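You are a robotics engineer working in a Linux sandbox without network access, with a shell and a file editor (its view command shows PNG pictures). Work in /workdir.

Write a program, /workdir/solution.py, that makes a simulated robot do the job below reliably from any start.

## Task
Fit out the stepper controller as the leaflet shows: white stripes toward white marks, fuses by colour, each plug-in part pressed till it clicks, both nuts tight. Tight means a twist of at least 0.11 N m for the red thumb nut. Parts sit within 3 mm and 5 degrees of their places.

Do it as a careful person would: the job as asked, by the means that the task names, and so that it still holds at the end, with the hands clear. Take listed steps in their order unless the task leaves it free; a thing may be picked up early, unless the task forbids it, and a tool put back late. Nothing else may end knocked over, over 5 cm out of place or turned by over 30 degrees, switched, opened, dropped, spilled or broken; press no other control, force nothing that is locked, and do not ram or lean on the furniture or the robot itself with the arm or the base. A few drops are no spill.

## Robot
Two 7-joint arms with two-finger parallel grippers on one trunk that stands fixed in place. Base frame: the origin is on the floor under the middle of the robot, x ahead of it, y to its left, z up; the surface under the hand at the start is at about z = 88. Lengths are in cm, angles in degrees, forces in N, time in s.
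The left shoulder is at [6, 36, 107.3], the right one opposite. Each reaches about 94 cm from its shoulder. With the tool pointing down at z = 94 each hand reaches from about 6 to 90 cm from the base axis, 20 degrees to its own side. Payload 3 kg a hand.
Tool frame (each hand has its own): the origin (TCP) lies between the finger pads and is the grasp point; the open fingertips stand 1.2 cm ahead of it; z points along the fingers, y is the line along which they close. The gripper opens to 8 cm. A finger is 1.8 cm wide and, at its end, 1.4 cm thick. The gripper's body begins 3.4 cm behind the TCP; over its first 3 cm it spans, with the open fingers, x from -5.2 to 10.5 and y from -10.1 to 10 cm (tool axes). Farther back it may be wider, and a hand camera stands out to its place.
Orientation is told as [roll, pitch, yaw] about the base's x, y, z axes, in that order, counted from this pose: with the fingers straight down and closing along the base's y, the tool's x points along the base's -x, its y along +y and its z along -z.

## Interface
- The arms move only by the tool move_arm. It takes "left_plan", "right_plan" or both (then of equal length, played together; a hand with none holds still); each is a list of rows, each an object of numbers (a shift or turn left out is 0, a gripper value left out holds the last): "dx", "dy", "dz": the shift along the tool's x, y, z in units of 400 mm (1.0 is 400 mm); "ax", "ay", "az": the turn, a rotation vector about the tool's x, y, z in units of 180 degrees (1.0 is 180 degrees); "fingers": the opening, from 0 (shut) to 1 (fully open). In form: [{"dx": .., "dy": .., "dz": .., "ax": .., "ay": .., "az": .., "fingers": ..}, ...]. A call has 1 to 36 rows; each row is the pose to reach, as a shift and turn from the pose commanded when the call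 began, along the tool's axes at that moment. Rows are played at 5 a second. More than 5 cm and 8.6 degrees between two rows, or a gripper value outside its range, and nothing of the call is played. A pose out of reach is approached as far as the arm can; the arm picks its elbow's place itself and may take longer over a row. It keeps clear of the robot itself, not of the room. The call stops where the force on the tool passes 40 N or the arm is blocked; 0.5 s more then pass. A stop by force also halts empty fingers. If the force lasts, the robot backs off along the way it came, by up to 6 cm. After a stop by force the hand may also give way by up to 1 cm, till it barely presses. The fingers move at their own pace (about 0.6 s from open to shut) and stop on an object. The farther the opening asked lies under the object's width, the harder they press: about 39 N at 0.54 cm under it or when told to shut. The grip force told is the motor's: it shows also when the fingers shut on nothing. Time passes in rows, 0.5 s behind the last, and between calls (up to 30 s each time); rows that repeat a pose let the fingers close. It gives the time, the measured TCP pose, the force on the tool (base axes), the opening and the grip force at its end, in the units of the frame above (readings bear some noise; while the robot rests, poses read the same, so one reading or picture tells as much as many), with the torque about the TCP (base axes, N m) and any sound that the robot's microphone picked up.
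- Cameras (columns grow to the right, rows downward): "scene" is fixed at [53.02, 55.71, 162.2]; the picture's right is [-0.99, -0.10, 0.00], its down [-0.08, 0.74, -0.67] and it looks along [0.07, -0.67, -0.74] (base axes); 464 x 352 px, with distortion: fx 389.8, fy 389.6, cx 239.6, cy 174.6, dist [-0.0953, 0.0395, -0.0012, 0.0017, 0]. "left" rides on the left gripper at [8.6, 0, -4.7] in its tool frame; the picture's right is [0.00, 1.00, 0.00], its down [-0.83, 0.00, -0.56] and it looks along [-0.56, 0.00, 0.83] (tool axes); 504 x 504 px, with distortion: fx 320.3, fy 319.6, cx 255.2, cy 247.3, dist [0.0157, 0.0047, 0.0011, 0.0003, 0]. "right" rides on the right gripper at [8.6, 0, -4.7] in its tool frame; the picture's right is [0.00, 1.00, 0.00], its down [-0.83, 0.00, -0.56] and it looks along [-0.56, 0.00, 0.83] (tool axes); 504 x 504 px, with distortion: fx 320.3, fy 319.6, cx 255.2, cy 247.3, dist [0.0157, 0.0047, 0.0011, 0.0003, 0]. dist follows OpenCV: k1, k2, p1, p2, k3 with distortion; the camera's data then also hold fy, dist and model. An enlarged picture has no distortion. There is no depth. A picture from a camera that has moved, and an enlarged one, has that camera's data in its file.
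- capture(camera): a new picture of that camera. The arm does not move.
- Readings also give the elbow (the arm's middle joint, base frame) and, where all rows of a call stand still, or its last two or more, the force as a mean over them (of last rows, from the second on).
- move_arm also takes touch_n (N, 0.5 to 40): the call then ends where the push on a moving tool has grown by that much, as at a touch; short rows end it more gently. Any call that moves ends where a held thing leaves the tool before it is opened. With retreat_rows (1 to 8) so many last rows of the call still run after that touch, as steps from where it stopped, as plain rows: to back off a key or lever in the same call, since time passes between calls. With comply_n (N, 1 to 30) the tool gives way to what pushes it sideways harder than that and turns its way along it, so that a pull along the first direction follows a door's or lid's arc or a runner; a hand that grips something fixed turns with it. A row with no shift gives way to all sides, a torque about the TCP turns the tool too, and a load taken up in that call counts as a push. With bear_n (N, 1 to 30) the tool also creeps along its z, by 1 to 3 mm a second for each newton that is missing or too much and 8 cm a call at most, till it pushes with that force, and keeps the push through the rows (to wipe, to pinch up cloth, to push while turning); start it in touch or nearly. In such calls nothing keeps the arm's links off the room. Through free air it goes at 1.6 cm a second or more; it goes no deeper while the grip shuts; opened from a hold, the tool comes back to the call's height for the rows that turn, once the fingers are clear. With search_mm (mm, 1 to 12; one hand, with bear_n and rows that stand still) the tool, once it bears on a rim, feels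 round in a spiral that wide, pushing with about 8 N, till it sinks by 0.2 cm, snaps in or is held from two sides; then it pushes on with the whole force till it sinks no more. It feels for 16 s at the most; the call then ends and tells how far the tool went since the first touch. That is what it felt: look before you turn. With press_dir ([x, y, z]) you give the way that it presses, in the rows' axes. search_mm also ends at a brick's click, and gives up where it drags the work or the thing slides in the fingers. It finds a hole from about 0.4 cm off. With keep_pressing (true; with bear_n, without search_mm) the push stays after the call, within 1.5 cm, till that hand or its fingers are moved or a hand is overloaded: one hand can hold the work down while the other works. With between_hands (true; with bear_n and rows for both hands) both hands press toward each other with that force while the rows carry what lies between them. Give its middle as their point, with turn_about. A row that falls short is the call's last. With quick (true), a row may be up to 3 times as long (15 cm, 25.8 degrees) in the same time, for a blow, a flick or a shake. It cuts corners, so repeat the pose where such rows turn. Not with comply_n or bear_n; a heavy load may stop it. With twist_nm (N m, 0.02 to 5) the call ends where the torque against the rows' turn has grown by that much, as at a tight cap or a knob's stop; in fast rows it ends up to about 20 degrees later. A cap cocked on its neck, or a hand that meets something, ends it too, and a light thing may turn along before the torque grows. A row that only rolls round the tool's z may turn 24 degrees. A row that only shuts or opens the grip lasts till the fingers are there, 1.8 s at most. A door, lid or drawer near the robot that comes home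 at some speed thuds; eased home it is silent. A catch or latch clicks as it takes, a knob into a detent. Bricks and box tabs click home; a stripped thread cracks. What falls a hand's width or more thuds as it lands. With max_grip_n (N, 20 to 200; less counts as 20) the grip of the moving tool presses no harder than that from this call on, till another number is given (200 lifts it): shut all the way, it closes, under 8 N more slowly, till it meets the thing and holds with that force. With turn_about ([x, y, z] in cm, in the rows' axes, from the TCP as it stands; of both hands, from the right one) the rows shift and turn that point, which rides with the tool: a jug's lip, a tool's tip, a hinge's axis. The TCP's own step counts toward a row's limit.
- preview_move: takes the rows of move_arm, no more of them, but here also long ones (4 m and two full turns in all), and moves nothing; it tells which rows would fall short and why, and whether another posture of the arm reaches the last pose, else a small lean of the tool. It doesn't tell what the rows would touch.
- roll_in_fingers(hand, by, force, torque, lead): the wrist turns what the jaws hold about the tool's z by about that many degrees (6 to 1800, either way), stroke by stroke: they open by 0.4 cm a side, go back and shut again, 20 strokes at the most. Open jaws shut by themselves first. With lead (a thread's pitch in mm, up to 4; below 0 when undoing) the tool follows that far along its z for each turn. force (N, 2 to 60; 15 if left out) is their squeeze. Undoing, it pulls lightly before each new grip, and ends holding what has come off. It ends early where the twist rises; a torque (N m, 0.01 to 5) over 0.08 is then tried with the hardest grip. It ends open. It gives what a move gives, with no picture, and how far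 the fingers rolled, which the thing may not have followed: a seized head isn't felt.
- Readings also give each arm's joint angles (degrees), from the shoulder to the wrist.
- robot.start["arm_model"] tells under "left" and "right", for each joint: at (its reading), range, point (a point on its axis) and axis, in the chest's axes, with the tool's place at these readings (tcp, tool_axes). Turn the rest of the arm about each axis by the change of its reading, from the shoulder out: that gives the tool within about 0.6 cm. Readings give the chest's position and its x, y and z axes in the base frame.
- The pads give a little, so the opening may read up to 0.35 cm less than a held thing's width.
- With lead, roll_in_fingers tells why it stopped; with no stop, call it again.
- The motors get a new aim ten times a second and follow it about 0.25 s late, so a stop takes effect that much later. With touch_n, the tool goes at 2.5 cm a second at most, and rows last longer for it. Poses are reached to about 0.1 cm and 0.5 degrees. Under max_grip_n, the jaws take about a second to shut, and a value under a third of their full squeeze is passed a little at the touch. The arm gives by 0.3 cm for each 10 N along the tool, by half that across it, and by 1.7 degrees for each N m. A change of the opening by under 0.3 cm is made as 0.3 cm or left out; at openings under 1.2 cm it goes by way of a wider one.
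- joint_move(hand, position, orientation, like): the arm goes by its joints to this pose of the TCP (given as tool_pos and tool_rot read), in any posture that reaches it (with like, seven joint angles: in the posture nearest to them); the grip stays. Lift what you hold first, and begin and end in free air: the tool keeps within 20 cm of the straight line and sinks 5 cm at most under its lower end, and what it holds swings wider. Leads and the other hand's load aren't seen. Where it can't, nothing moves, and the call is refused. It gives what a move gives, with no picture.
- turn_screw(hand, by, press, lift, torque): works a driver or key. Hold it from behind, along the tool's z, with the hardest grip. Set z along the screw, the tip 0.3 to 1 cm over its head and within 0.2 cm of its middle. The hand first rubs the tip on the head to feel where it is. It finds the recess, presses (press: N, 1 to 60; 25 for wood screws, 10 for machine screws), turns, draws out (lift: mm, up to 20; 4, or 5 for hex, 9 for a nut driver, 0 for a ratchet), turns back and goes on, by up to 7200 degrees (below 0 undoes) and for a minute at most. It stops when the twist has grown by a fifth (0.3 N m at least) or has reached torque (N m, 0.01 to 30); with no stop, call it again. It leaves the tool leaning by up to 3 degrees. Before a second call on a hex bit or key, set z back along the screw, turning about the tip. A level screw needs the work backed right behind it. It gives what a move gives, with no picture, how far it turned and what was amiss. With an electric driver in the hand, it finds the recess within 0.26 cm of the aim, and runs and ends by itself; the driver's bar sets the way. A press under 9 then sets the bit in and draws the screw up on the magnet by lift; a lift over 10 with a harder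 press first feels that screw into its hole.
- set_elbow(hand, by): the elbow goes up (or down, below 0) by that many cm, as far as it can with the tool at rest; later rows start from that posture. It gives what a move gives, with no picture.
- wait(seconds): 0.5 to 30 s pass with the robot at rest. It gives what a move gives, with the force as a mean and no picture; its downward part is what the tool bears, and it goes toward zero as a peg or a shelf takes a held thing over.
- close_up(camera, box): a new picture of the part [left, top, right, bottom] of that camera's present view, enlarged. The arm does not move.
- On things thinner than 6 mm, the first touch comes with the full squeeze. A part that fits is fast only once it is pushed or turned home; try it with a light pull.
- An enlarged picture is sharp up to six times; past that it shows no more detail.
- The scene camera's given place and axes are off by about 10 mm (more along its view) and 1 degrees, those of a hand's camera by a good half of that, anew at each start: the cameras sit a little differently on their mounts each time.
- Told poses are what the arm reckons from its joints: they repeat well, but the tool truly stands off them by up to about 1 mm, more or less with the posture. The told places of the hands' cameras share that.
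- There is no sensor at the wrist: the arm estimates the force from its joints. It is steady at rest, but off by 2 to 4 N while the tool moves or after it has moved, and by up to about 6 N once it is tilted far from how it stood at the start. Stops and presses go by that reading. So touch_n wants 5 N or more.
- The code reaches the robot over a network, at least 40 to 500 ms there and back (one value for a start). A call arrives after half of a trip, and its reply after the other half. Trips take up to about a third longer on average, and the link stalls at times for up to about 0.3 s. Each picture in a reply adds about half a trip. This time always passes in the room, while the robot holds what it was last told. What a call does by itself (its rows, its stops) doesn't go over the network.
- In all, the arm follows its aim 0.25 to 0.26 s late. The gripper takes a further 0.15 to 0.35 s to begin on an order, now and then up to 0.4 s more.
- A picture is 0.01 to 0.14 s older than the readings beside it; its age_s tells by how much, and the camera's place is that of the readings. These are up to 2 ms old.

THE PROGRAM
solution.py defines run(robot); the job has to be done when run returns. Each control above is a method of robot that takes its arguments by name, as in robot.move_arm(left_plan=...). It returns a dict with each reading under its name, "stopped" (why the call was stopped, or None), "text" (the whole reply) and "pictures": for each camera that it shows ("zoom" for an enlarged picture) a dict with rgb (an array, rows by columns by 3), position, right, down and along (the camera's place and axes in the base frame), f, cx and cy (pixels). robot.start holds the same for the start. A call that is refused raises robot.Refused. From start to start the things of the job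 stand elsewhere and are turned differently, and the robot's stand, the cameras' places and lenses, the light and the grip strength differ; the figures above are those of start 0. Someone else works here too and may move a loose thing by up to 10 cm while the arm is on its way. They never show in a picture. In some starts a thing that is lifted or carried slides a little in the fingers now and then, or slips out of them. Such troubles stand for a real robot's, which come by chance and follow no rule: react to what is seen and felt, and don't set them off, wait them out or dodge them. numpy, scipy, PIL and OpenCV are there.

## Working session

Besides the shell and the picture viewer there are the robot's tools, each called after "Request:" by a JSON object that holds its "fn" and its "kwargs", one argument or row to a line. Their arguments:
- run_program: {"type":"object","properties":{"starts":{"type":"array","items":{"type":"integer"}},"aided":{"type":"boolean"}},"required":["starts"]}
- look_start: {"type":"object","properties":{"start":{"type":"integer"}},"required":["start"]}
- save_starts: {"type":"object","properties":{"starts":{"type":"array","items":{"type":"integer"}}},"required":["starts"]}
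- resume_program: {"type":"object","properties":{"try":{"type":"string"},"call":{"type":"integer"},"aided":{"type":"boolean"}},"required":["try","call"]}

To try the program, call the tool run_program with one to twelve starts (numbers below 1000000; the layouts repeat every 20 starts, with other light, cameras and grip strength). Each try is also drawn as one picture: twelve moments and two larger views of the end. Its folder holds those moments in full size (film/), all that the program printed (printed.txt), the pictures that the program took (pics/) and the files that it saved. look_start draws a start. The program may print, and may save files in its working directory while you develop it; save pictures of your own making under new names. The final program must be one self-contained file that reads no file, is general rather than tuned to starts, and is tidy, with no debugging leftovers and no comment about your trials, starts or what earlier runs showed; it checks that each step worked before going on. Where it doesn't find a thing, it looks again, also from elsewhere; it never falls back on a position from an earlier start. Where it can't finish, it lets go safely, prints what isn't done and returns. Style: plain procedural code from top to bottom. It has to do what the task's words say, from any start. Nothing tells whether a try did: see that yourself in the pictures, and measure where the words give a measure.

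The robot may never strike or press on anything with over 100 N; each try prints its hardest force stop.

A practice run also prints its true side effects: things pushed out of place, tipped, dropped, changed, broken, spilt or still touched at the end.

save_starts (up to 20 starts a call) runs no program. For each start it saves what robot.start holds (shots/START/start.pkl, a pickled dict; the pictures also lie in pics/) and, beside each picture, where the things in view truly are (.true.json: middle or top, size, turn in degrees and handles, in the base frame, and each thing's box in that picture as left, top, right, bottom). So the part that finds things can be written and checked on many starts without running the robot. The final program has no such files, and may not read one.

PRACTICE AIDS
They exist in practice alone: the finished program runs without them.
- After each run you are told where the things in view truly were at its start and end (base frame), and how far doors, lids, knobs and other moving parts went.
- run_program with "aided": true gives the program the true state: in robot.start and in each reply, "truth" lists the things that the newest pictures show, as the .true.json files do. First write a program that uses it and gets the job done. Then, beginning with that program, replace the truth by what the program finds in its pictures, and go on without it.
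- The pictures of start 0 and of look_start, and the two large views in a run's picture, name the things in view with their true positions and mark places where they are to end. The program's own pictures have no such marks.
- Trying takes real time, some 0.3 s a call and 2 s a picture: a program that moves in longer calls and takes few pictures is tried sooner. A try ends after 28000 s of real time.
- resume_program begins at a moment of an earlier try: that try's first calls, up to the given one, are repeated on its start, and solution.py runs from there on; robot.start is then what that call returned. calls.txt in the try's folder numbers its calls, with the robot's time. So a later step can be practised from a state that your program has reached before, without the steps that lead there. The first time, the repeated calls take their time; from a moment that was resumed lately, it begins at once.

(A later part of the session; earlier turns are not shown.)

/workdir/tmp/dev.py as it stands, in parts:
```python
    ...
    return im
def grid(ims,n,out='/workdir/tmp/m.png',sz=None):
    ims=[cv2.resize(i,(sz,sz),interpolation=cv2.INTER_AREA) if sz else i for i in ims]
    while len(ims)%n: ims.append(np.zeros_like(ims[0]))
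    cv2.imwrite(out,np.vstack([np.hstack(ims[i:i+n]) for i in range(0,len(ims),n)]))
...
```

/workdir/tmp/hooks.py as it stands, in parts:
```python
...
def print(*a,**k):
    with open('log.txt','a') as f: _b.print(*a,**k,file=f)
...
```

Request:
{"fn": "run_program", "kwargs": {
  "starts": [103,104,105,107,108,109,110,111,112,113,114,115]
}}

```text
start 103: the program ran to its end; ended at 1100 s after 343 calls; force stops 0; side effects: none; picture: runs/037_start103/film.png
truly, at the start (base frame, cm): controller base middle [62.7, 5.2, 94.6], turned -88.0 degrees; white pillar middle [66.7, 28.0, 91.9], turned -88.0 degrees; white pillar middle [68.4, -17.2, 91.9], turned -88.0 degrees; fan bridge middle [73.7, 5.7, 91.9], turned -88.0 degrees; purple motor driver middle [57.4, 18.5, 91.4], turned -88.0 degrees; green terminal block middle [62.0, 18.6, 91.4], turned -88.0 degrees; purple motor driver middle [57.2, 23.1, 91.4], turned 2.0 degrees; green terminal block middle [61.8, 23.2, 91.4], turned -88.0 degrees; purple motor driver middle [57.0, 27.7, 91.4], turned -88.0 degrees; green terminal block middle [61.6, 27.8, 91.4], turned 2.0 degrees; purple motor driver middle [56.9, 32.3, 91.4], turned -178.0 degrees; green terminal block middle [61.5, 32.4, 91.4], turned -88.0 degrees; red fuse middle [58.5, -12.9, 91.4], turned -88.0 degrees; blue fuse middle [58.7, -17.5, 91.4], turned -88.0 degrees; yellow fuse middle [58.4, -8.3, 91.4], turned -88.0 degrees; orange relay middle [63.0, -8.2, 91.5], turned -88.0 degrees
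truly, at the end (base frame, cm): controller base middle [62.6, 5.3, 94.6], turned -88.0 degrees; white pillar middle [62.5, 13.3, 95.7], turned -87.0 degrees; white pillar middle [63.2, -2.7, 95.7], turned -88.0 degrees; fan bridge middle [62.8, 5.3, 97.9], turned -88.0 degrees; purple motor driver middle [63.0, 0.2, 95.3], turned -88.0 degrees; green terminal block middle [67.1, 0.4, 95.3], turned -88.0 degrees; purple motor driver middle [62.9, 3.6, 95.3], turned -88.0 degrees; green terminal block middle [67.0, 3.8, 95.3], turned -88.0 degrees; purple motor driver middle [62.7, 7.0, 95.3], turned -88.0 degrees; green terminal block middle [66.8, 7.2, 95.3], turned -88.0 degrees; purple motor driver middle [62.6, 10.4, 95.3], turned -88.0 degrees; green terminal block middle [66.7, 10.6, 95.3], turned -88.0 degrees; red fuse middle [58.3, 12.6, 95.3], turned -88.0 degrees; orange relay middle [58.7, 3.3, 95.4], turned -88.0 degrees; orange relay middle [58.8, 0.2, 95.4], turned -88.0 degrees; processor module middle [66.1, 13.4, 95.1], turned -88.0 degrees

start 104: the program ran to its end; ended at 1185 s after 334 calls; force stops 0; side effects: none; picture: runs/037_start104/film.png
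truly, at the start (base frame, cm): controller base middle [68.8, 0.2, 94.6], turned -90.0 degrees; white pillar middle [73.9, 22.7, 91.9], turned -90.0 degrees; white pillar middle [73.5, -22.5, 91.9], turned -90.0 degrees; fan bridge middle [79.8, 0.1, 91.9], turned -90.0 degrees; purple motor driver middle [64.1, 13.6, 91.4], turned -90.0 degrees; green terminal block middle [68.7, 13.6, 91.4], turned -90.0 degrees; purple motor driver middle [64.2, 18.2, 91.4], turned 0.0 degrees; green terminal block middle [68.8, 18.2, 91.4], turned -90.0 degrees; purple motor driver middle [64.2, 22.8, 91.4], turned -90.0 degrees; green terminal block middle [68.8, 22.8, 91.4], turned 0.0 degrees; purple motor driver middle [64.2, 27.4, 91.4], turned 180.0 degrees; green terminal block middle [68.8, 27.4, 91.4], turned -90.0 degrees; red fuse middle [63.9, -17.8, 91.4], turned -90.0 degrees; blue fuse middle [63.8, -22.4, 91.4], turned -90.0 degrees; yellow fuse middle [63.9, -13.2, 91.4], turned -90.0 degrees; orange relay middle [68.5, -13.2, 91.5], turned -90.0 degrees
truly, at the end (base frame, cm): controller base middle [68.8, 0.2, 94.6], turned -90.0 degrees; white pillar middle [69.0, 8.1, 95.7], turned -89.0 degrees; white pillar middle [69.0, -7.9, 95.7], turned -91.0 degrees; fan bridge middle [69.0, 0.1, 97.9], turned -90.0 degrees; purple motor driver middle [69.0, -4.9, 95.3], turned -90.0 degrees; green terminal block middle [73.1, -5.0, 95.3], turned -90.0 degrees; purple motor driver middle [69.0, -1.5, 95.3], turned -90.0 degrees; green terminal block middle [73.1, -1.6, 95.3], turned -90.0 degrees; purple motor driver middle [69.0, 1.9, 95.3], turned -90.0 degrees; green terminal block middle [73.1, 1.8, 95.3], turned -90.0 degrees; purple motor driver middle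 [69.0, 5.3, 95.3], turned -91.0 degrees; green terminal block middle [73.1, 5.2, 95.3], turned -90.0 degrees; red fuse middle [64.8, 7.5, 95.3], turned -91.0 degrees; blue fuse middle [64.8, 4.6, 95.3], turned -90.0 degrees; yellow fuse middle [64.8, 1.6, 95.3], turned -90.0 degrees; orange relay middle [64.8, -1.6, 95.4], turned -90.0 degrees

start 105: the program ran to its end; ended at 1156 s after 345 calls; force stops 0; side effects: none; picture: runs/037_start105/film.png
truly, at the start (base frame, cm): controller base middle [66.5, 2.0, 94.6], turned -90.0 degrees; white pillar middle [71.6, 24.6, 91.9], turned -90.0 degrees; white pillar middle [71.2, -20.6, 91.9], turned -90.0 degrees; fan bridge middle [77.5, 2.0, 91.9], turned -90.0 degrees; purple motor driver middle [61.8, 15.5, 91.4], turned -90.0 degrees; green terminal block middle [66.4, 15.4, 91.4], turned -90.0 degrees; purple motor driver middle [61.9, 20.1, 91.4], turned 0.0 degrees; green terminal block middle [66.5, 20.0, 91.4], turned -90.0 degrees; purple motor driver middle [61.9, 24.7, 91.4], turned -90.0 degrees; green terminal block middle [66.5, 24.6, 91.4], turned 0.0 degrees; purple motor driver middle [62.0, 29.3, 91.4], turned 180.0 degrees; green terminal block middle [66.6, 29.2, 91.4], turned -90.0 degrees; red fuse middle [61.6, -15.9, 91.4], turned -90.0 degrees; blue fuse middle [61.6, -20.5, 91.4], turned -90.0 degrees; yellow fuse middle [61.6, -11.3, 91.4], turned -90.0 degrees; orange relay middle [66.2, -11.4, 91.5], turned -90.0 degrees
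truly, at the end (base frame, cm): controller base middle [66.6, 2.0, 94.6], turned -91.0 degrees; white pillar middle [66.9, 10.0, 95.7], turned -91.0 degrees; white pillar middle [66.6, -6.0, 95.7], turned -91.0 degrees; fan bridge middle [66.7, 2.1, 97.9], turned -91.0 degrees; purple motor driver middle [66.7, -3.1, 95.3], turned -91.0 degrees; green terminal block middle [70.8, -3.1, 95.3], turned -91.0 degrees; purple motor driver middle [66.7, 0.3, 95.3], turned -91.0 degrees; green terminal block middle [70.8, 0.3, 95.3], turned -91.0 degrees; purple motor driver middle [66.8, 3.7, 95.3], turned -91.0 degrees; green terminal block middle [70.9, 3.7, 95.3], turned -91.0 degrees; purple motor driver middle [66.9, 7.1, 95.3], turned -91.0 degrees; green terminal block middle [71.0, 7.1, 95.3], turned -91.0 degrees; red fuse middle [62.7, 9.5, 95.3], turned -91.0 degrees; blue fuse middle [62.6, 6.5, 95.3], turned -91.0 degrees; yellow fuse middle [62.6, 3.5, 95.3], turned -91.0 degrees; orange relay middle [62.5, 0.3, 95.5], turned -91.0 degrees

start 107: the program ran to its end; ended at 1217 s after 337 calls; force stops 0; side effects: none; picture: runs/037_start107/film.png
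truly, at the start (base frame, cm): controller base middle [63.3, -9.0, 94.6], turned -90.0 degrees; white pillar middle [68.3, 13.6, 91.9], turned -90.0 degrees; white pillar middle [68.1, -31.6, 91.9], turned -90.0 degrees; fan bridge middle [74.3, -9.0, 91.9], turned -90.0 degrees; purple motor driver middle [58.6, 4.4, 91.4], turned -90.0 degrees; green terminal block middle [63.2, 4.4, 91.4], turned -90.0 degrees; purple motor driver middle [58.6, 9.0, 91.4], turned 0.0 degrees; green terminal block middle [63.2, 9.0, 91.4], turned -90.0 degrees; purple motor driver middle [58.7, 13.6, 91.4], turned -90.0 degrees; green terminal block middle [63.3, 13.6, 91.4], turned 0.0 degrees; purple motor driver middle [58.7, 18.2, 91.4], turned 180.0 degrees; green terminal block middle [63.3, 18.2, 91.4], turned -90.0 degrees; red fuse middle [58.4, -27.0, 91.4], turned -90.0 degrees; blue fuse middle [58.4, -31.6, 91.4], turned -90.0 degrees; yellow fuse middle [58.5, -22.4, 91.4], turned -90.0 degrees; orange relay middle [63.1, -22.4, 91.5], turned -90.0 degrees
truly, at the end (base frame, cm): controller base middle [63.2, -8.9, 94.6], turned -90.0 degrees; white pillar middle [63.4, -0.9, 95.7], turned -91.0 degrees; white pillar middle [63.4, -16.9, 95.7], turned -90.0 degrees; fan bridge middle [63.4, -8.9, 97.9], turned -91.0 degrees; purple motor driver middle [63.4, -14.0, 95.3], turned -91.0 degrees; green terminal block middle [67.5, -14.0, 95.3], turned -91.0 degrees; purple motor driver middle [63.4, -10.6, 95.3], turned -91.0 degrees; green terminal block middle [67.5, -10.6, 95.3], turned -91.0 degrees; purple motor driver middle [63.4, -7.2, 95.3], turned -91.0 degrees; green terminal block middle [67.5, -7.2, 95.3], turned -91.0 degrees; purple motor driver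 middle [63.4, -3.8, 95.3], turned -91.0 degrees; green terminal block middle [67.5, -3.8, 95.3], turned -90.0 degrees; red fuse middle [59.3, -1.5, 95.3], turned -91.0 degrees; blue fuse middle [59.2, -4.5, 95.3], turned -91.0 degrees; yellow fuse middle [59.2, -7.4, 95.3], turned -91.0 degrees; orange relay middle [59.2, -10.7, 95.4], turned -91.0 degrees

start 108: the program ran to its end; ended at 1084 s after 339 calls; force stops 0; side effects: none; picture: runs/037_start108/film.png
truly, at the start (base frame, cm): controller base middle [62.3, 1.3, 94.6], turned -86.0 degrees; white pillar middle [65.7, 24.1, 91.9], turned -86.0 degrees; white pillar middle [68.6, -21.0, 91.9], turned -86.0 degrees; fan bridge middle [73.3, 2.0, 91.9], turned -86.0 degrees; purple motor driver middle [56.6, 14.3, 91.4], turned -86.0 degrees; green terminal block middle [61.2, 14.6, 91.4], turned -86.0 degrees; purple motor driver middle [56.3, 18.9, 91.4], turned 4.0 degrees; green terminal block middle [60.9, 19.2, 91.4], turned -86.0 degrees; purple motor driver middle [56.0, 23.5, 91.4], turned -86.0 degrees; green terminal block middle [60.6, 23.8, 91.4], turned 4.0 degrees; purple motor driver middle [55.7, 28.1, 91.4], turned -176.0 degrees; green terminal block middle [60.3, 28.4, 91.4], turned -86.0 degrees; red fuse middle [58.6, -17.0, 91.4], turned -86.0 degrees; blue fuse middle [58.9, -21.6, 91.4], turned -86.0 degrees; yellow fuse middle [58.4, -12.4, 91.4], turned -86.0 degrees; orange relay middle [62.9, -12.1, 91.5], turned -86.0 degrees
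truly, at the end (base frame, cm): controller base middle [62.2, 1.2, 94.6], turned -85.0 degrees; white pillar middle [61.7, 9.2, 95.7], turned -85.0 degrees; white pillar middle [63.1, -6.8, 95.7], turned -85.0 degrees; fan bridge middle [62.3, 1.3, 97.9], turned -85.0 degrees; purple motor driver middle [62.8, -3.9, 95.3], turned -85.0 degrees; green terminal block middle [66.9, -3.5, 95.3], turned -85.0 degrees; purple motor driver middle [62.5, -0.5, 95.3], turned -85.0 degrees; green terminal block middle [66.6, -0.1, 95.3], turned -85.0 degrees; purple motor driver middle [62.2, 2.9, 95.3], turned -86.0 degrees; green terminal block middle [66.3, 3.3, 95.3], turned -85.0 degrees; purple motor driver middle [61.9, 6.3, 95.3], turned -85.0 degrees; green terminal block middle [66.0, 6.7, 95.3], turned -85.0 degrees; red fuse middle [57.5, 8.3, 95.3], turned -87.0 degrees; orange relay middle [58.3, -0.9, 95.4], turned -85.0 degrees; orange relay middle [58.6, -4.1, 95.4], turned -85.0 degrees; processor module middle [65.3, 9.5, 95.1], turned -85.0 degrees

start 109: the program ran to its end; ended at 1321 s after 368 calls; force stops 0; side effects: none; picture: runs/037_start109/film.png
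truly, at the start (base frame, cm): controller base middle [67.9, 9.3, 94.6], turned -90.0 degrees; white pillar middle [72.9, 31.9, 91.9], turned -90.0 degrees; white pillar middle [72.6, -13.3, 91.9], turned -90.0 degrees; fan bridge middle [78.9, 9.2, 91.9], turned -90.0 degrees; purple motor driver middle [63.2, 22.7, 91.4], turned -90.0 degrees; green terminal block middle [67.8, 22.7, 91.4], turned -90.0 degrees; purple motor driver middle [63.2, 27.3, 91.4], turned 0.0 degrees; green terminal block middle [67.8, 27.3, 91.4], turned -90.0 degrees; purple motor driver middle [63.3, 31.9, 91.4], turned -90.0 degrees; green terminal block middle [67.9, 31.9, 91.4], turned 0.0 degrees; purple motor driver middle [63.3, 36.5, 91.4], turned 180.0 degrees; green terminal block middle [67.9, 36.5, 91.4], turned -90.0 degrees; red fuse middle [63.0, -8.7, 91.4], turned -90.0 degrees; blue fuse middle [63.0, -13.3, 91.4], turned -90.0 degrees; yellow fuse middle [63.0, -4.1, 91.4], turned -90.0 degrees; orange relay middle [67.6, -4.1, 91.5], turned -90.0 degrees
truly, at the end (base frame, cm): controller base middle [67.8, 9.3, 94.6], turned -90.0 degrees; white pillar middle [68.0, 17.3, 95.7], turned -126.0 degrees; white pillar middle [67.9, 1.2, 95.7], turned -91.0 degrees; fan bridge middle [67.9, 9.3, 97.9], turned -91.0 degrees; purple motor driver middle [67.9, 4.2, 95.3], turned -91.0 degrees; green terminal block middle [72.0, 4.1, 95.3], turned -91.0 degrees; purple motor driver middle [67.9, 7.6, 95.3], turned -91.0 degrees; green terminal block middle [72.0, 7.5, 95.3], turned -91.0 degrees; purple motor driver middle [68.0, 11.0, 95.3], turned -90.0 degrees; green terminal block middle [72.1, 10.9, 95.3], turned -91.0 degrees; purple motor driver middle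 [68.0, 14.4, 95.3], turned -90.0 degrees; green terminal block middle [72.1, 14.3, 95.3], turned -90.0 degrees; red fuse middle [63.8, 16.7, 95.3], turned -90.0 degrees; blue fuse middle [63.8, 13.7, 95.3], turned -90.0 degrees; yellow fuse middle [63.8, 10.7, 95.3], turned -92.0 degrees; orange relay middle [63.7, 7.5, 95.5], turned -91.0 degrees

start 110: the program ran to its end; ended at 1090 s after 333 calls; force stops 0; side effects: none; picture: runs/037_start110/film.png
truly, at the start (base frame, cm): controller base middle [68.6, 1.3, 94.6], turned -86.0 degrees; white pillar middle [72.0, 24.2, 91.9], turned -86.0 degrees; white pillar middle [74.8, -20.9, 91.9], turned -86.0 degrees; fan bridge middle [79.5, 2.0, 91.9], turned -86.0 degrees; purple motor driver middle [62.9, 14.4, 91.4], turned -86.0 degrees; green terminal block middle [67.5, 14.7, 91.4], turned -86.0 degrees; purple motor driver middle [62.6, 19.0, 91.4], turned 4.0 degrees; green terminal block middle [67.2, 19.3, 91.4], turned -86.0 degrees; purple motor driver middle [62.4, 23.6, 91.4], turned -86.0 degrees; green terminal block middle [66.9, 23.9, 91.4], turned 4.0 degrees; purple motor driver middle [62.1, 28.2, 91.4], turned -176.0 degrees; green terminal block middle [66.7, 28.5, 91.4], turned -86.0 degrees; red fuse middle [64.9, -16.9, 91.4], turned -86.0 degrees; blue fuse middle [65.2, -21.5, 91.4], turned -86.0 degrees; yellow fuse middle [64.6, -12.3, 91.4], turned -86.0 degrees; orange relay middle [69.2, -12.0, 91.5], turned -86.0 degrees
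truly, at the end (base frame, cm): controller base middle [68.5, 1.4, 94.6], turned -87.0 degrees; white pillar middle [68.3, 9.4, 95.7], turned -88.0 degrees; white pillar middle [69.1, -6.6, 95.7], turned -87.0 degrees; fan bridge middle [68.7, 1.4, 97.9], turned -87.0 degrees; purple motor driver middle [69.0, -3.7, 95.3], turned -87.0 degrees; green terminal block middle [73.0, -3.5, 95.3], turned -87.0 degrees; purple motor driver middle [68.8, -0.3, 95.3], turned -87.0 degrees; green terminal block middle [72.9, -0.1, 95.3], turned -87.0 degrees; purple motor driver middle [68.6, 3.1, 95.3], turned -87.0 degrees; green terminal block middle [72.7, 3.3, 95.3], turned -87.0 degrees; purple motor driver middle [68.4, 6.5, 95.3], turned -87.0 degrees; green terminal block middle [72.5, 6.7, 95.3], turned -87.0 degrees; red fuse middle [64.1, 8.6, 95.3], turned -87.0 degrees; blue fuse middle [64.2, 5.5, 95.3], turned -87.0 degrees; yellow fuse middle [64.4, 2.6, 95.3], turned -87.0 degrees; orange relay middle [64.6, -0.6, 95.4], turned -87.0 degrees

start 111: the program ran to its end; ended at 1136 s after 346 calls; force stops 0; side effects: none; picture: runs/037_start111/film.png
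truly, at the start (base frame, cm): controller base middle [57.0, 3.8, 94.6], turned -92.0 degrees; white pillar middle [62.6, 26.2, 91.9], turned -92.0 degrees; white pillar middle [61.0, -19.0, 91.9], turned -92.0 degrees; fan bridge middle [68.0, 3.4, 91.9], turned -92.0 degrees; purple motor driver middle [52.6, 17.3, 91.4], turned -92.0 degrees; green terminal block middle [57.2, 17.2, 91.4], turned -92.0 degrees; purple motor driver middle [52.8, 21.9, 91.4], turned -2.0 degrees; green terminal block middle [57.4, 21.8, 91.4], turned -92.0 degrees; purple motor driver middle [53.0, 26.5, 91.4], turned -92.0 degrees; green terminal block middle [57.6, 26.4, 91.4], turned -2.0 degrees; purple motor driver middle [53.1, 31.1, 91.4], turned 178.0 degrees; green terminal block middle [57.7, 31.0, 91.4], turned -92.0 degrees; red fuse middle [51.5, -14.0, 91.4], turned -92.0 degrees; blue fuse middle [51.4, -18.6, 91.4], turned -92.0 degrees; yellow fuse middle [51.7, -9.4, 91.4], turned -92.0 degrees; orange relay middle [56.3, -9.6, 91.5], turned -92.0 degrees
truly, at the end (base frame, cm): controller base middle [56.6, 3.7, 94.6], turned -91.0 degrees; white pillar middle [57.0, 11.7, 95.7], turned -91.0 degrees; white pillar middle [56.8, -4.3, 95.7], turned -91.0 degrees; fan bridge middle [56.8, 3.7, 97.9], turned -91.0 degrees; purple motor driver middle [56.8, -1.4, 95.3], turned -90.0 degrees; green terminal block middle [60.9, -1.5, 95.3], turned -91.0 degrees; purple motor driver middle [56.8, 2.0, 95.3], turned -91.0 degrees; green terminal block middle [60.9, 1.9, 95.3], turned -91.0 degrees; purple motor driver middle [56.9, 5.4, 95.3], turned -91.0 degrees; green terminal block middle [61.0, 5.3, 95.3], turned -91.0 degrees; purple motor driver middle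 [56.9, 8.8, 95.3], turned -91.0 degrees; green terminal block middle [61.0, 8.7, 95.3], turned -91.0 degrees; red fuse middle [52.8, 11.1, 95.3], turned -91.0 degrees; blue fuse middle [52.7, 8.1, 95.3], turned -92.0 degrees; yellow fuse middle [52.7, 5.2, 95.3], turned -91.0 degrees; orange relay middle [52.6, 1.9, 95.4], turned -91.0 degrees

start 112: the program ran to its end; ended at 1130 s after 350 calls; force stops 1, the hardest at 40 N; side effects: none; picture: runs/037_start112/film.png
truly, at the start (base frame, cm): controller base middle [62.8, -8.6, 94.6], turned -90.0 degrees; white pillar middle [67.5, 14.0, 91.9], turned -90.0 degrees; white pillar middle [67.7, -31.2, 91.9], turned -90.0 degrees; fan bridge middle [73.8, -8.6, 91.9], turned -90.0 degrees; purple motor driver middle [57.9, 4.7, 91.4], turned -90.0 degrees; green terminal block middle [62.5, 4.8, 91.4], turned -90.0 degrees; purple motor driver middle [57.9, 9.3, 91.4], turned 0.0 degrees; green terminal block middle [62.5, 9.4, 91.4], turned -90.0 degrees; purple motor driver middle [57.9, 13.9, 91.4], turned -90.0 degrees; green terminal block middle [62.5, 14.0, 91.4], turned 0.0 degrees; purple motor driver middle [57.8, 18.5, 91.4], turned -180.0 degrees; green terminal block middle [62.4, 18.6, 91.4], turned -90.0 degrees; red fuse middle [58.0, -26.7, 91.4], turned -90.0 degrees; blue fuse middle [58.1, -31.3, 91.4], turned -90.0 degrees; yellow fuse middle [58.0, -22.1, 91.4], turned -90.0 degrees; orange relay middle [62.6, -22.0, 91.5], turned -90.0 degrees
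truly, at the end (base frame, cm): controller base middle [62.8, -8.5, 94.6], turned -91.0 degrees; white pillar middle [63.0, -0.5, 95.7], turned -91.0 degrees; white pillar middle [62.9, -16.5, 95.7], turned -90.0 degrees; fan bridge middle [62.9, -8.5, 97.9], turned -90.0 degrees; purple motor driver middle [62.9, -13.6, 95.3], turned -90.0 degrees; green terminal block middle [67.0, -13.6, 95.3], turned -90.0 degrees; purple motor driver middle [62.9, -10.2, 95.3], turned -90.0 degrees; green terminal block middle [67.0, -10.2, 95.3], turned -91.0 degrees; purple motor driver middle [63.0, -6.8, 95.3], turned -90.0 degrees; green terminal block middle [67.1, -6.8, 95.3], turned -91.0 degrees; purple motor driver middle [63.0, -3.4, 95.3], turned -91.0 degrees; green terminal block middle [67.1, -3.4, 95.3], turned -91.0 degrees; red fuse middle [58.8, -1.0, 95.3], turned -89.0 degrees; orange relay middle [58.7, -10.3, 95.4], turned -90.0 degrees; orange relay middle [58.7, -13.5, 95.4], turned -90.0 degrees; processor module middle [66.6, -0.5, 95.1], turned -90.0 degrees

start 113: the program ran to its end; ended at 1223 s after 370 calls; force stops 1, the hardest at 40 N; side effects: none; picture: runs/037_start113/film.png
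truly, at the start (base frame, cm): controller base middle [58.6, 12.5, 94.6], turned -91.0 degrees; white pillar middle [63.8, 35.0, 91.9], turned -91.0 degrees; white pillar middle [63.0, -10.1, 91.9], turned -91.0 degrees; fan bridge middle [69.6, 12.3, 91.9], turned -91.0 degrees; purple motor driver middle [54.0, 26.0, 91.4], turned -91.0 degrees; green terminal block middle [58.6, 25.9, 91.4], turned -91.0 degrees; purple motor driver middle [54.1, 30.6, 91.4], turned -1.0 degrees; green terminal block middle [58.7, 30.5, 91.4], turned -91.0 degrees; purple motor driver middle [54.2, 35.2, 91.4], turned -91.0 degrees; green terminal block middle [58.8, 35.1, 91.4], turned -1.0 degrees; purple motor driver middle [54.3, 39.8, 91.4], turned 179.0 degrees; green terminal block middle [58.9, 39.7, 91.4], turned -91.0 degrees; red fuse middle [53.5, -5.4, 91.4], turned -91.0 degrees; blue fuse middle [53.4, -10.0, 91.4], turned -91.0 degrees; yellow fuse middle [53.5, -0.8, 91.4], turned -91.0 degrees; orange relay middle [58.1, -0.9, 91.5], turned -91.0 degrees
truly, at the end (base frame, cm): controller base middle [58.6, 12.6, 94.6], turned -91.0 degrees; white pillar middle [59.0, 20.6, 95.7], turned -91.0 degrees; white pillar middle [58.7, 4.6, 95.7], turned -92.0 degrees; fan bridge middle [58.8, 12.5, 97.9], turned -91.0 degrees; purple motor driver middle [58.7, 7.5, 95.3], turned -91.0 degrees; green terminal block middle [62.8, 7.4, 95.3], turned -91.0 degrees; purple motor driver middle [58.8, 10.9, 95.3], turned -91.0 degrees; green terminal block middle [62.9, 10.8, 95.3], turned -91.0 degrees; purple motor driver middle [58.9, 14.3, 95.3], turned -91.0 degrees; green terminal block middle [63.0, 14.2, 95.3], turned -91.0 degrees; purple motor driver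 middle [58.9, 17.7, 95.3], turned -91.0 degrees; green terminal block middle [63.0, 17.6, 95.3], turned -91.0 degrees; red fuse middle [54.8, 20.1, 95.3], turned -91.0 degrees; blue fuse middle [54.7, 17.1, 95.3], turned -91.0 degrees; yellow fuse middle [54.7, 14.1, 95.3], turned -91.0 degrees; orange relay middle [54.6, 10.9, 95.5], turned -91.0 degrees

start 114: the program ran to its end; ended at 1150 s after 338 calls; force stops 0; side effects: none; picture: runs/037_start114/film.png
truly, at the start (base frame, cm): controller base middle [59.4, 8.7, 94.6], turned -89.0 degrees; white pillar middle [63.7, 31.4, 91.9], turned -89.0 degrees; white pillar middle [64.8, -13.8, 91.9], turned -89.0 degrees; fan bridge middle [70.4, 9.0, 91.9], turned -89.0 degrees; purple motor driver middle [54.3, 22.0, 91.4], turned -89.0 degrees; green terminal block middle [58.9, 22.1, 91.4], turned -89.0 degrees; purple motor driver middle [54.2, 26.6, 91.4], turned 1.0 degrees; green terminal block middle [58.8, 26.7, 91.4], turned -89.0 degrees; purple motor driver middle [54.1, 31.2, 91.4], turned -89.0 degrees; green terminal block middle [58.7, 31.3, 91.4], turned 1.0 degrees; purple motor driver middle [54.0, 35.8, 91.4], turned -179.0 degrees; green terminal block middle [58.6, 35.9, 91.4], turned -89.0 degrees; red fuse middle [55.1, -9.4, 91.4], turned -89.0 degrees; blue fuse middle [55.2, -14.0, 91.4], turned -89.0 degrees; yellow fuse middle [54.9, -4.8, 91.4], turned -89.0 degrees; orange relay middle [59.5, -4.7, 91.5], turned -89.0 degrees
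truly, at the end (base frame, cm): controller base middle [59.4, 8.7, 94.6], turned -89.0 degrees; white pillar middle [59.5, 16.7, 95.7], turned -89.0 degrees; white pillar middle [59.8, 0.7, 95.7], turned -89.0 degrees; fan bridge middle [59.6, 8.7, 97.9], turned -89.0 degrees; purple motor driver middle [59.7, 3.6, 95.3], turned -89.0 degrees; green terminal block middle [63.8, 3.7, 95.3], turned -89.0 degrees; purple motor driver middle [59.6, 7.0, 95.3], turned -89.0 degrees; green terminal block middle [63.7, 7.1, 95.3], turned -89.0 degrees; purple motor driver middle [59.6, 10.4, 95.3], turned -89.0 degrees; green terminal block middle [63.7, 10.5, 95.3], turned -89.0 degrees; purple motor driver middle [59.5, 13.8, 95.3], turned -89.0 degrees; green terminal block middle [63.6, 13.9, 95.3], turned -89.0 degrees; red fuse middle [55.2, 16.0, 95.3], turned -89.0 degrees; blue fuse middle [55.3, 13.1, 95.3], turned -89.0 degrees; orange relay middle [55.4, 6.9, 95.4], turned -89.0 degrees; orange relay middle [55.5, 3.7, 95.4], turned -89.0 degrees

start 115: the program ran to its end; ended at 1100 s after 333 calls; force stops 0; side effects: none; picture: runs/037_start115/film.png
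truly, at the start (base frame, cm): controller base middle [65.8, 5.7, 94.6], turned -90.0 degrees; white pillar middle [70.6, 28.3, 91.9], turned -90.0 degrees; white pillar middle [70.8, -16.9, 91.9], turned -90.0 degrees; fan bridge middle [76.8, 5.8, 91.9], turned -90.0 degrees; purple motor driver middle [61.0, 19.1, 91.4], turned -90.0 degrees; green terminal block middle [65.6, 19.1, 91.4], turned -90.0 degrees; purple motor driver middle [61.0, 23.7, 91.4], turned 0.0 degrees; green terminal block middle [65.6, 23.7, 91.4], turned -90.0 degrees; purple motor driver middle [60.9, 28.3, 91.4], turned -90.0 degrees; green terminal block middle [65.5, 28.3, 91.4], turned 0.0 degrees; purple motor driver middle [60.9, 32.9, 91.4], turned -180.0 degrees; green terminal block middle [65.5, 32.9, 91.4], turned -90.0 degrees; red fuse middle [61.1, -12.3, 91.4], turned -90.0 degrees; blue fuse middle [61.2, -16.9, 91.4], turned -90.0 degrees; yellow fuse middle [61.1, -7.7, 91.4], turned -90.0 degrees; orange relay middle [65.7, -7.7, 91.5], turned -90.0 degrees
truly, at the end (base frame, cm): controller base middle [65.7, 5.7, 94.6], turned -90.0 degrees; white pillar middle [65.9, 13.6, 95.7], turned -90.0 degrees; white pillar middle [65.9, -2.3, 95.7], turned -90.0 degrees; fan bridge middle [65.9, 5.6, 97.9], turned -90.0 degrees; purple motor driver middle [65.9, 0.6, 95.3], turned -91.0 degrees; green terminal block middle [70.0, 0.6, 95.3], turned -91.0 degrees; purple motor driver middle [65.9, 4.0, 95.3], turned -90.0 degrees; green terminal block middle [70.0, 4.0, 95.3], turned -90.0 degrees; purple motor driver middle [65.9, 7.4, 95.3], turned -90.0 degrees; green terminal block middle [70.0, 7.4, 95.3], turned -91.0 degrees; purple motor driver middle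 [65.9, 10.8, 95.3], turned -91.0 degrees; green terminal block middle [70.0, 10.8, 95.3], turned -91.0 degrees; red fuse middle [61.8, 13.1, 95.3], turned -91.0 degrees; blue fuse middle [61.7, 10.1, 95.3], turned -91.0 degrees; yellow fuse middle [61.7, 7.1, 95.3], turned -90.0 degrees; orange relay middle [61.7, 3.9, 95.4], turned -91.0 degrees
```

```bash
cd /workdir; cat > tmp/nuts.py <<'E'
import re,sys,glob
for d in sorted(sum([glob.glob('/workdir/runs/'+a+'*') for a in sys.argv[1:]],[])):
    t=open(d+'/log.txt').read()
    out=[f"snaps {t.count('heard: snap')} steps {t.count('== ')} again {t.count('Trying')} slip {t.count('SLIP')} slid {t.count('SLID')} notdone {t.count('Not done')}"]
    for blk in t.split('== ')[1:]:
        if blk.startswith('bridge'):
            out.append('B '+','.join(re.findall(r'bear_n=[56] .*? h=(\S+)',blk)))
        if blk.startswith('nut'):
            r=re.findall(r'roll [rl].*?h=(\S+).*?\| (the twist)?.*?rolled: (\S+)',blk)
            out.append('+'.join(x[2][:-2]+('T' if x[1] else '') for x in r)+f'={sum(float(x[2]) for x in r):.0f}')
    print(d.split('/')[-1],' | '.join(out))
E
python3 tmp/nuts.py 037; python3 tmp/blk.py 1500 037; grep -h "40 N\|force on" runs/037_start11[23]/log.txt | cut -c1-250
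```

```text
037_start103 snaps 15 steps 20 again 1 slip 0 slid 1 notdone 0 | B 0.07,-0.02 | 1050+900+249T=2199 | 1060+900+223T=2183
037_start104 snaps 15 steps 20 again 0 slip 0 slid 1 notdone 0 | B -0.03,-0.04 | 1060+900+344T=2304 | 1070+900+223T=2193
037_start105 snaps 15 steps 20 again 1 slip 0 slid 1 notdone 0 | B 0.02,0.01 | 1060+890+249T=2199 | 1070+900+234T=2204
037_start107 snaps 15 steps 20 again 0 slip 0 slid 1 notdone 0 | B 0.03,0.01 | 1050+910+223T=2183 | 1070+900+223T=2193
037_start108 snaps 15 steps 20 again 0 slip 0 slid 0 notdone 0 | B 0.10,0.02 | 1060+900+209T=2169 | 1070+900+223T=2193
037_start109 snaps 15 steps 20 again 1 slip 0 slid 3 notdone 0 | B 0.01,0.01 | 1050+890+223T=2163 | 1060+900+223T=2183
037_start110 snaps 15 steps 20 again 0 slip 0 slid 2 notdone 0 | B -0.00,-0.01 | 1060+900+223T=2183 | 1070+900+223T=2193
037_start111 snaps 15 steps 20 again 0 slip 0 slid 0 notdone 0 | B 0.06,0.01 | 1050+900+249T=2199 | 1050+900+223T=2173
037_start112 snaps 15 steps 20 again 0 slip 0 slid 2 notdone 0 | B 0.06,0.06 | 1060+900+223T=2183 | 1070+1080+46T=2196
037_start113 snaps 15 steps 20 again 1 slip 1 slid 1 notdone 0 | B -0.02,-0.04 | 1010+900+293T=2203 | 1060+890+185T=2135
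037_start114 snaps 15 steps 20 again 0 slip 0 slid 0 notdone 0 | B 0.10,-0.03 | 1020+900+249T=2169 | 1060+900+223T=2183
037_start115 snaps 15 steps 20 again 0 slip 0 slid 1 notdone 0 | B 0.15,0.01 | 1050+900+249T=2199 | 1070+890+223T=2183
#### 037_start103
== term [1.7 4.4] call 59 t=474
  plan left g 2 w1.15 from (-18.0,-0.1,-3.7|0,-0,0) L0 to (1.7,4.4,0.1|0,0,0) L0
  [v028] T: term is not where it was seen
  [v029] m term 0.57 (-12.6,0.2,-3.7|0,0,-1)
  ..[v032] INSPECT term 0.76 (-12.6,0.2,-3.7|-0,-0,-1) t=530
  plan left g 2 w1.15 from (-12.6,0.2,-3.7|0,0,-1) L10 to (1.7,4.4,0.1|0,0,0) L10
  [v033] m term 0.78 (-12.6,0.2,-3.7|-0,0,-1)
  [v034] held 0.37 (-0.0,0.0,-0.0|0,0,-0) SLID b0.60.!
  SHORT left [ 0.25 -0.1   0.9  -0.    0.    0.  ] [10.0, 27.3, 18.8, 95.6, 0.3, 53.6, -61.7]
#### 037_start104
#### 037_start105
== term [5.1 4.4] call 45 t=446
  plan left g 2 w1.15 from (-13.4,-0.1,-3.7|0,0,-0) L0 to (5.1,4.4,0.1|0,0,0) L0
  [v026] T: term is not where it was seen
  [v027] m term 0.54 (-14.9,5.2,-3.7|0,0,5)
  ..[v030] INSPECT term 0.76 (-14.9,5.1,-3.7|-0,-0,5) t=511
  plan left g 2 w1.15 from (-14.9,5.1,-3.7|0,0,5) L0 to (5.1,4.4,0.1|0,0,0) L0
  [v031] m term 0.78 (-15.0,5.2,-3.7|0,0,6)
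  [v032] held 0.52 (-0.0,0.0,-0.0|-0,0,-0)  b0.64..!
  SHORT left [ 0.07 -0.26  2.03  1.1   0.4   0.  ] [17.0, 45.9, 22.3, 66.2, -16.8, 71.1, -51.9]
#### 037_start107
#### 037_start108
#### 037_start109
== module [-8.   3.9] call 114 t=736
  plan left g 2 w1.96 from (-27.2,5.4,-3.7|0,0,-0) L0 to (-7.9,3.9,0.1|0,0,0) L0
  [v036] T: module is not where it was seen
  ..[v039] m module 0.61 (-24.7,-0.8,-3.7|0,0,0)
  ..[v042] INSPECT module 0.83 (-24.8,-0.8,-3.7|-0,1,0) t=820
  plan left g 2 w1.96 from (-24.8,-0.8,-3.7|0,0,0) L0 to (-7.9,3.9,0.1|0,0,0) L0
  [v043] m module 0.81 (-24.8,-0.8,-3.7|-0,0,0)
  [v044] held 0.39 (0.0,-0.0,-0.0|-0,0,0)  b0.48..!
  SHORT left [ 0.06 -0.35  1.93  0.9  -0.1  -0.  ] [9.5, 28.5, 7.7, 92.1, -4.2, 59.7, -72.0]
#### 037_start110
#### 037_start111
#### 037_start112
#### 037_start113
== term [1.7 4.4] call 59 t=456
  plan left g 2 w1.15 from (-18.0,-0.0,-3.7|-0,-0,-0) L0 to (1.7,4.4,0.1|0,0,0) L0
  [v028] m term 0.83 (-18.0,-0.1,-3.7|-0,0,0) <c65  [-13.2 3.78 1.93] stopped in row 9 (left hand): the held thing left the tool>
  SLIP
  [v030] m term 0.69 (-14.3,3.8,-3.1|12,-118,-120)t89
  ..[v033] INSPECT term 0.87 (-14.3,3.9,-3.1|13,-119,-122)t88 t=523
  plan left g 1 w2.03 from (-14.3,3.9,-3.1|13,-120,-120)t90 L0 to (-1.3,-5.4,0.0|-0,-0,-180) L90
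  [v034] held 0.16 (0.0,0.0,-0.0|-0,-0,-0)      c84 move l bear_n=5 [-1.37 -6.09  1.85] h=-0.45 F [-3.1, 1.2, 5.0] Tz -0.02 w 1.99 |
  ..[v037] INSPECT term 0.77 (-1.3,-5.3,0.0|-0,-0,-0) t=652
  plan left g 2 w1.15 from (-1.3,-5.3,0.0|0,0,-0) L0 to (1.7,4.4,0.1|0,0,0) L0
  [v038] m term 0.81 (-1.2,-5.3,0.0|0,0,-0)
  [v039] held 0.56 (0.0,0.0,0.0|-0,0,-0)  b0.64.!
  SHORT left [ 0.12 -0.12  1.04  0.    0.   -0.  ] [25.4, 17.0, -1.5, 108.3, 0.8, 54.5, -67.4]
#### 037_start114
#### 037_start115
    c202 move r  [-7.41 -3.99  2.77] h=0.56 F [-3.1, -1.0, 5.1] Tz 0.09 w 0.42 | stopped in row 8 (right hand): the force on the tool passed its limit at 40 N (the readings are from after the stop)
    c340 move r touch_n=7 [7.87 0.19 5.38] h=0.46 F [1.0, 0.4, 0.8] Tz -0.07 w 1.5 | stopped in row 3 (right hand): the force on the tool changed by as much as was asked
    c147 move r bear_n=30 [ 8.07 -3.96  2.59] h=0.06 F [0.4, -0.5, 1.5] Tz -0.04 w 1.68 | stopped in row 3 (right hand): the force on the tool passed its limit at 40 N (the readings are from after the stop) heard: snap
    c360 move r touch_n=7 [7.81 0.25 5.95] h=1.00 F [-2.2, -0.4, 0.6] Tz -0.1 w 1.49 | stopped in row 2 (right hand): the force on the tool changed by as much as was asked
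```

```bash
cd /workdir && awk '/^== red fuse/,/^== blue/' runs/037_start112/log.txt | cut -c1-230; awk '/^== knob/,/^== module/' runs/037_start113/log.txt | cut -c1-230; echo; for d in runs/037* runs/030* runs/026*; do awk -v d=$d '/^== /{if(n>3)print d,name,n; name=$2" "$3; n=0} /bear_n/{n++}' $d/log.txt; done
```

```text
== red fuse [-7.4 -3.9] call 186 t=936
  plan right hold (0.00,0.00,2.10|0.0,0.0,180.0) g 2 w0.50 from (18.01,-4.78,-3.68|-0.0,0.0,-0.2) L0 to (-7.41,-4.03,0.10|0.0,0.0,0.2) L0
[v046] m red fuse 0.80 (17.99,-4.77,-3.68|0.0,-0.0,-0.3)
[v047] held 0.62 (0.02,-0.03,0.00|0.0,0.0,0.1)  board 0.76 (-0.07,-0.03,0.01|0.0,-0.0,0.2) j3 21.2
    c197 move r bear_n=6 [-7.53 -3.98  2.85] h=0.64 F [-1.1, -1.4, 7.0] Tz 0.02 w 0.42 | 
    c198 move r bear_n=18 [-7.5  -3.98  2.82] h=0.61 F [-1.4, -1.8, 17.7] Tz 0.03 w 0.42 | 
    c199 move r bear_n=30 [-7.43 -3.99  2.77] h=0.56 F [-1.6, -2.8, 29.6] Tz 0.06 w 0.42 | 
    c200 move r bear_n=30 search_mm=2.5 [-7.43 -3.98  2.85] h=0.64 F [-1.4, 1.8, 2.7] Tz 0.06 w 0.42 | stopped in row 3 (right hand): it sank and bears again, or is held from two sides the right tool went since the first touch: [0
    c201 move r bear_n=30 [-7.41 -4.    2.74] h=0.53 F [-3.5, -1.9, 31.1] Tz 0.01 w 0.42 | 
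    c202 move r  [-7.41 -3.99  2.77] h=0.56 F [-3.1, -1.0, 5.1] Tz 0.09 w 0.42 | stopped in row 8 (right hand): the force on the tool passed its limit at 40 N (the readings are from after the stop)
[v048] held 0.57 (0.01,0.01,0.00|0.0,-0.0,0.1)  board 0.76 (-0.07,-0.04,0.01|0.0,-0.0,0.3) j3 21.4
    c208 move r bear_n=6 [-7.47 -3.96  2.78] h=0.57 F [-1.6, -1.1, 6.2] Tz 0.11 w 0.42 | 
    c209 move r bear_n=18 [-7.47 -3.98  2.75] h=0.54 F [-3.4, -2.8, 19.8] Tz 0.09 w 0.42 | 
    c210 move r bear_n=30 [-7.41 -3.99  2.69] h=0.49 F [-3.4, -3.9, 30.4] Tz 0.04 w 0.42 | 
    c211 move r bear_n=30 search_mm=2.5 [-7.6  -3.79  2.24] h=0.04 F [-0.1, -1.6, 2.3] Tz 0.0 w 0.42 | stopped in row 3 (right hand): it sank and bears again, or is held from two sides the right tool went since the first touch: [0
== blue fuse [-4.4 -3.9] call 213 t=1078
== knob [ 8.1 -3.9] call 134 t=820
  plan right hold (0.00,0.00,1.80|0.0,0.0,180.0) g 2 w1.80 from (27.15,-4.84,-3.75|0.0,0.0,-0.0) L0 to (8.12,-3.88,0.72|0.0,0.0,0.0) L0
[v044] m knob 0.79 (27.12,-4.87,-3.75|0.0,0.0,-0.0)
[v045] held 0.55 (-0.03,-0.02,-0.02|0.0,0.0,0.0)  board 0.48 (-0.05,-0.01,-0.01|-0.0,0.0,-0.0) j3 20.3
    c145 move r bear_n=6 [ 8.01 -3.91  3.67] h=1.14 F [-0.4, -4.5, 6.0] Tz 0.1 w 1.68 | 
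    c146 move r bear_n=18 [ 8.03 -3.94  3.62] h=1.09 F [-3.0, -4.5, 17.8] Tz 0.11 w 1.68 | 
    c147 move r bear_n=30 [ 8.07 -3.96  2.59] h=0.06 F [0.4, -0.5, 1.5] Tz -0.04 w 1.68 | stopped in row 3 (right hand): the force on the tool passed its limit at 40 N (the readings are from after the stop) heard: snap
== module [-8.   3.9] call 149 t=866

runs/037_start105 red fuse 4
runs/037_start107 driver [-1.7 4
runs/037_start108 red fuse 4
runs/037_start109 yellow fuse 4
runs/037_start110 driver [5.1 4
runs/037_start111 driver [5.1 4
runs/037_start111 driver [1.7 4
runs/037_start111 driver [-1.7 4
runs/037_start111 driver [-5.1 4
runs/037_start111 red fuse 5
runs/037_start111 blue fuse 4
runs/037_start112 red fuse 9
runs/037_start114 module [-8. 4
runs/037_start114 yellow fuse 4
runs/030_start100 blue fuse 4
runs/030_start101 module [-8. 4
runs/030_start102 module [-8. 4
runs/030_start102 driver [1.7 4
runs/030_start126 driver [5.1 4
runs/030_start126 driver [1.7 4
runs/030_start92 red fuse 4
runs/030_start93 blue fuse 5
runs/030_start94 yellow fuse 4
runs/030_start95 driver [-5.1 4
runs/030_start95 red fuse 4
runs/030_start97 driver [1.7 8
runs/030_start97 red fuse 4
runs/026_start79 blue fuse 4
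runs/026_start80 module [-8. 4
runs/026_start80 yellow fuse 4
runs/026_start82 driver [5.1 4
runs/026_start83 yellow fuse 4
runs/026_start84 red fuse 5
runs/026_start84 yellow fuse 4
runs/026_start85 red fuse 4
runs/026_start85 yellow fuse 4
runs/026_start86 terminal block 4
runs/026_start86 terminal block 7
runs/026_start87 terminal block 4
runs/026_start87 red fuse 5
runs/026_start87 blue fuse 5
```

```bash
cd /workdir && rm -f tmp/m.png; python3 - <<'E'
import cv2,numpy as np,glob
ims=[]
for d in sorted(glob.glob('/workdir/runs/037_*')):
    f=cv2.imread(sorted(glob.glob(d+'/v0*.png'))[-1]); f=cv2.resize(f,(400,400)); cv2.putText(f,d[-3:],(5,25),0,.8,(0,255,255),2); ims.append(f)
cv2.imwrite('/workdir/tmp/m.png',np.vstack([np.hstack(ims[i:i+4]) for i in range(0,12,4)]))
print(cv2.imread(sorted(glob.glob(d+'/film/*.png'))[-1]).shape)
E
```

```text
(400, 640, 3)
```

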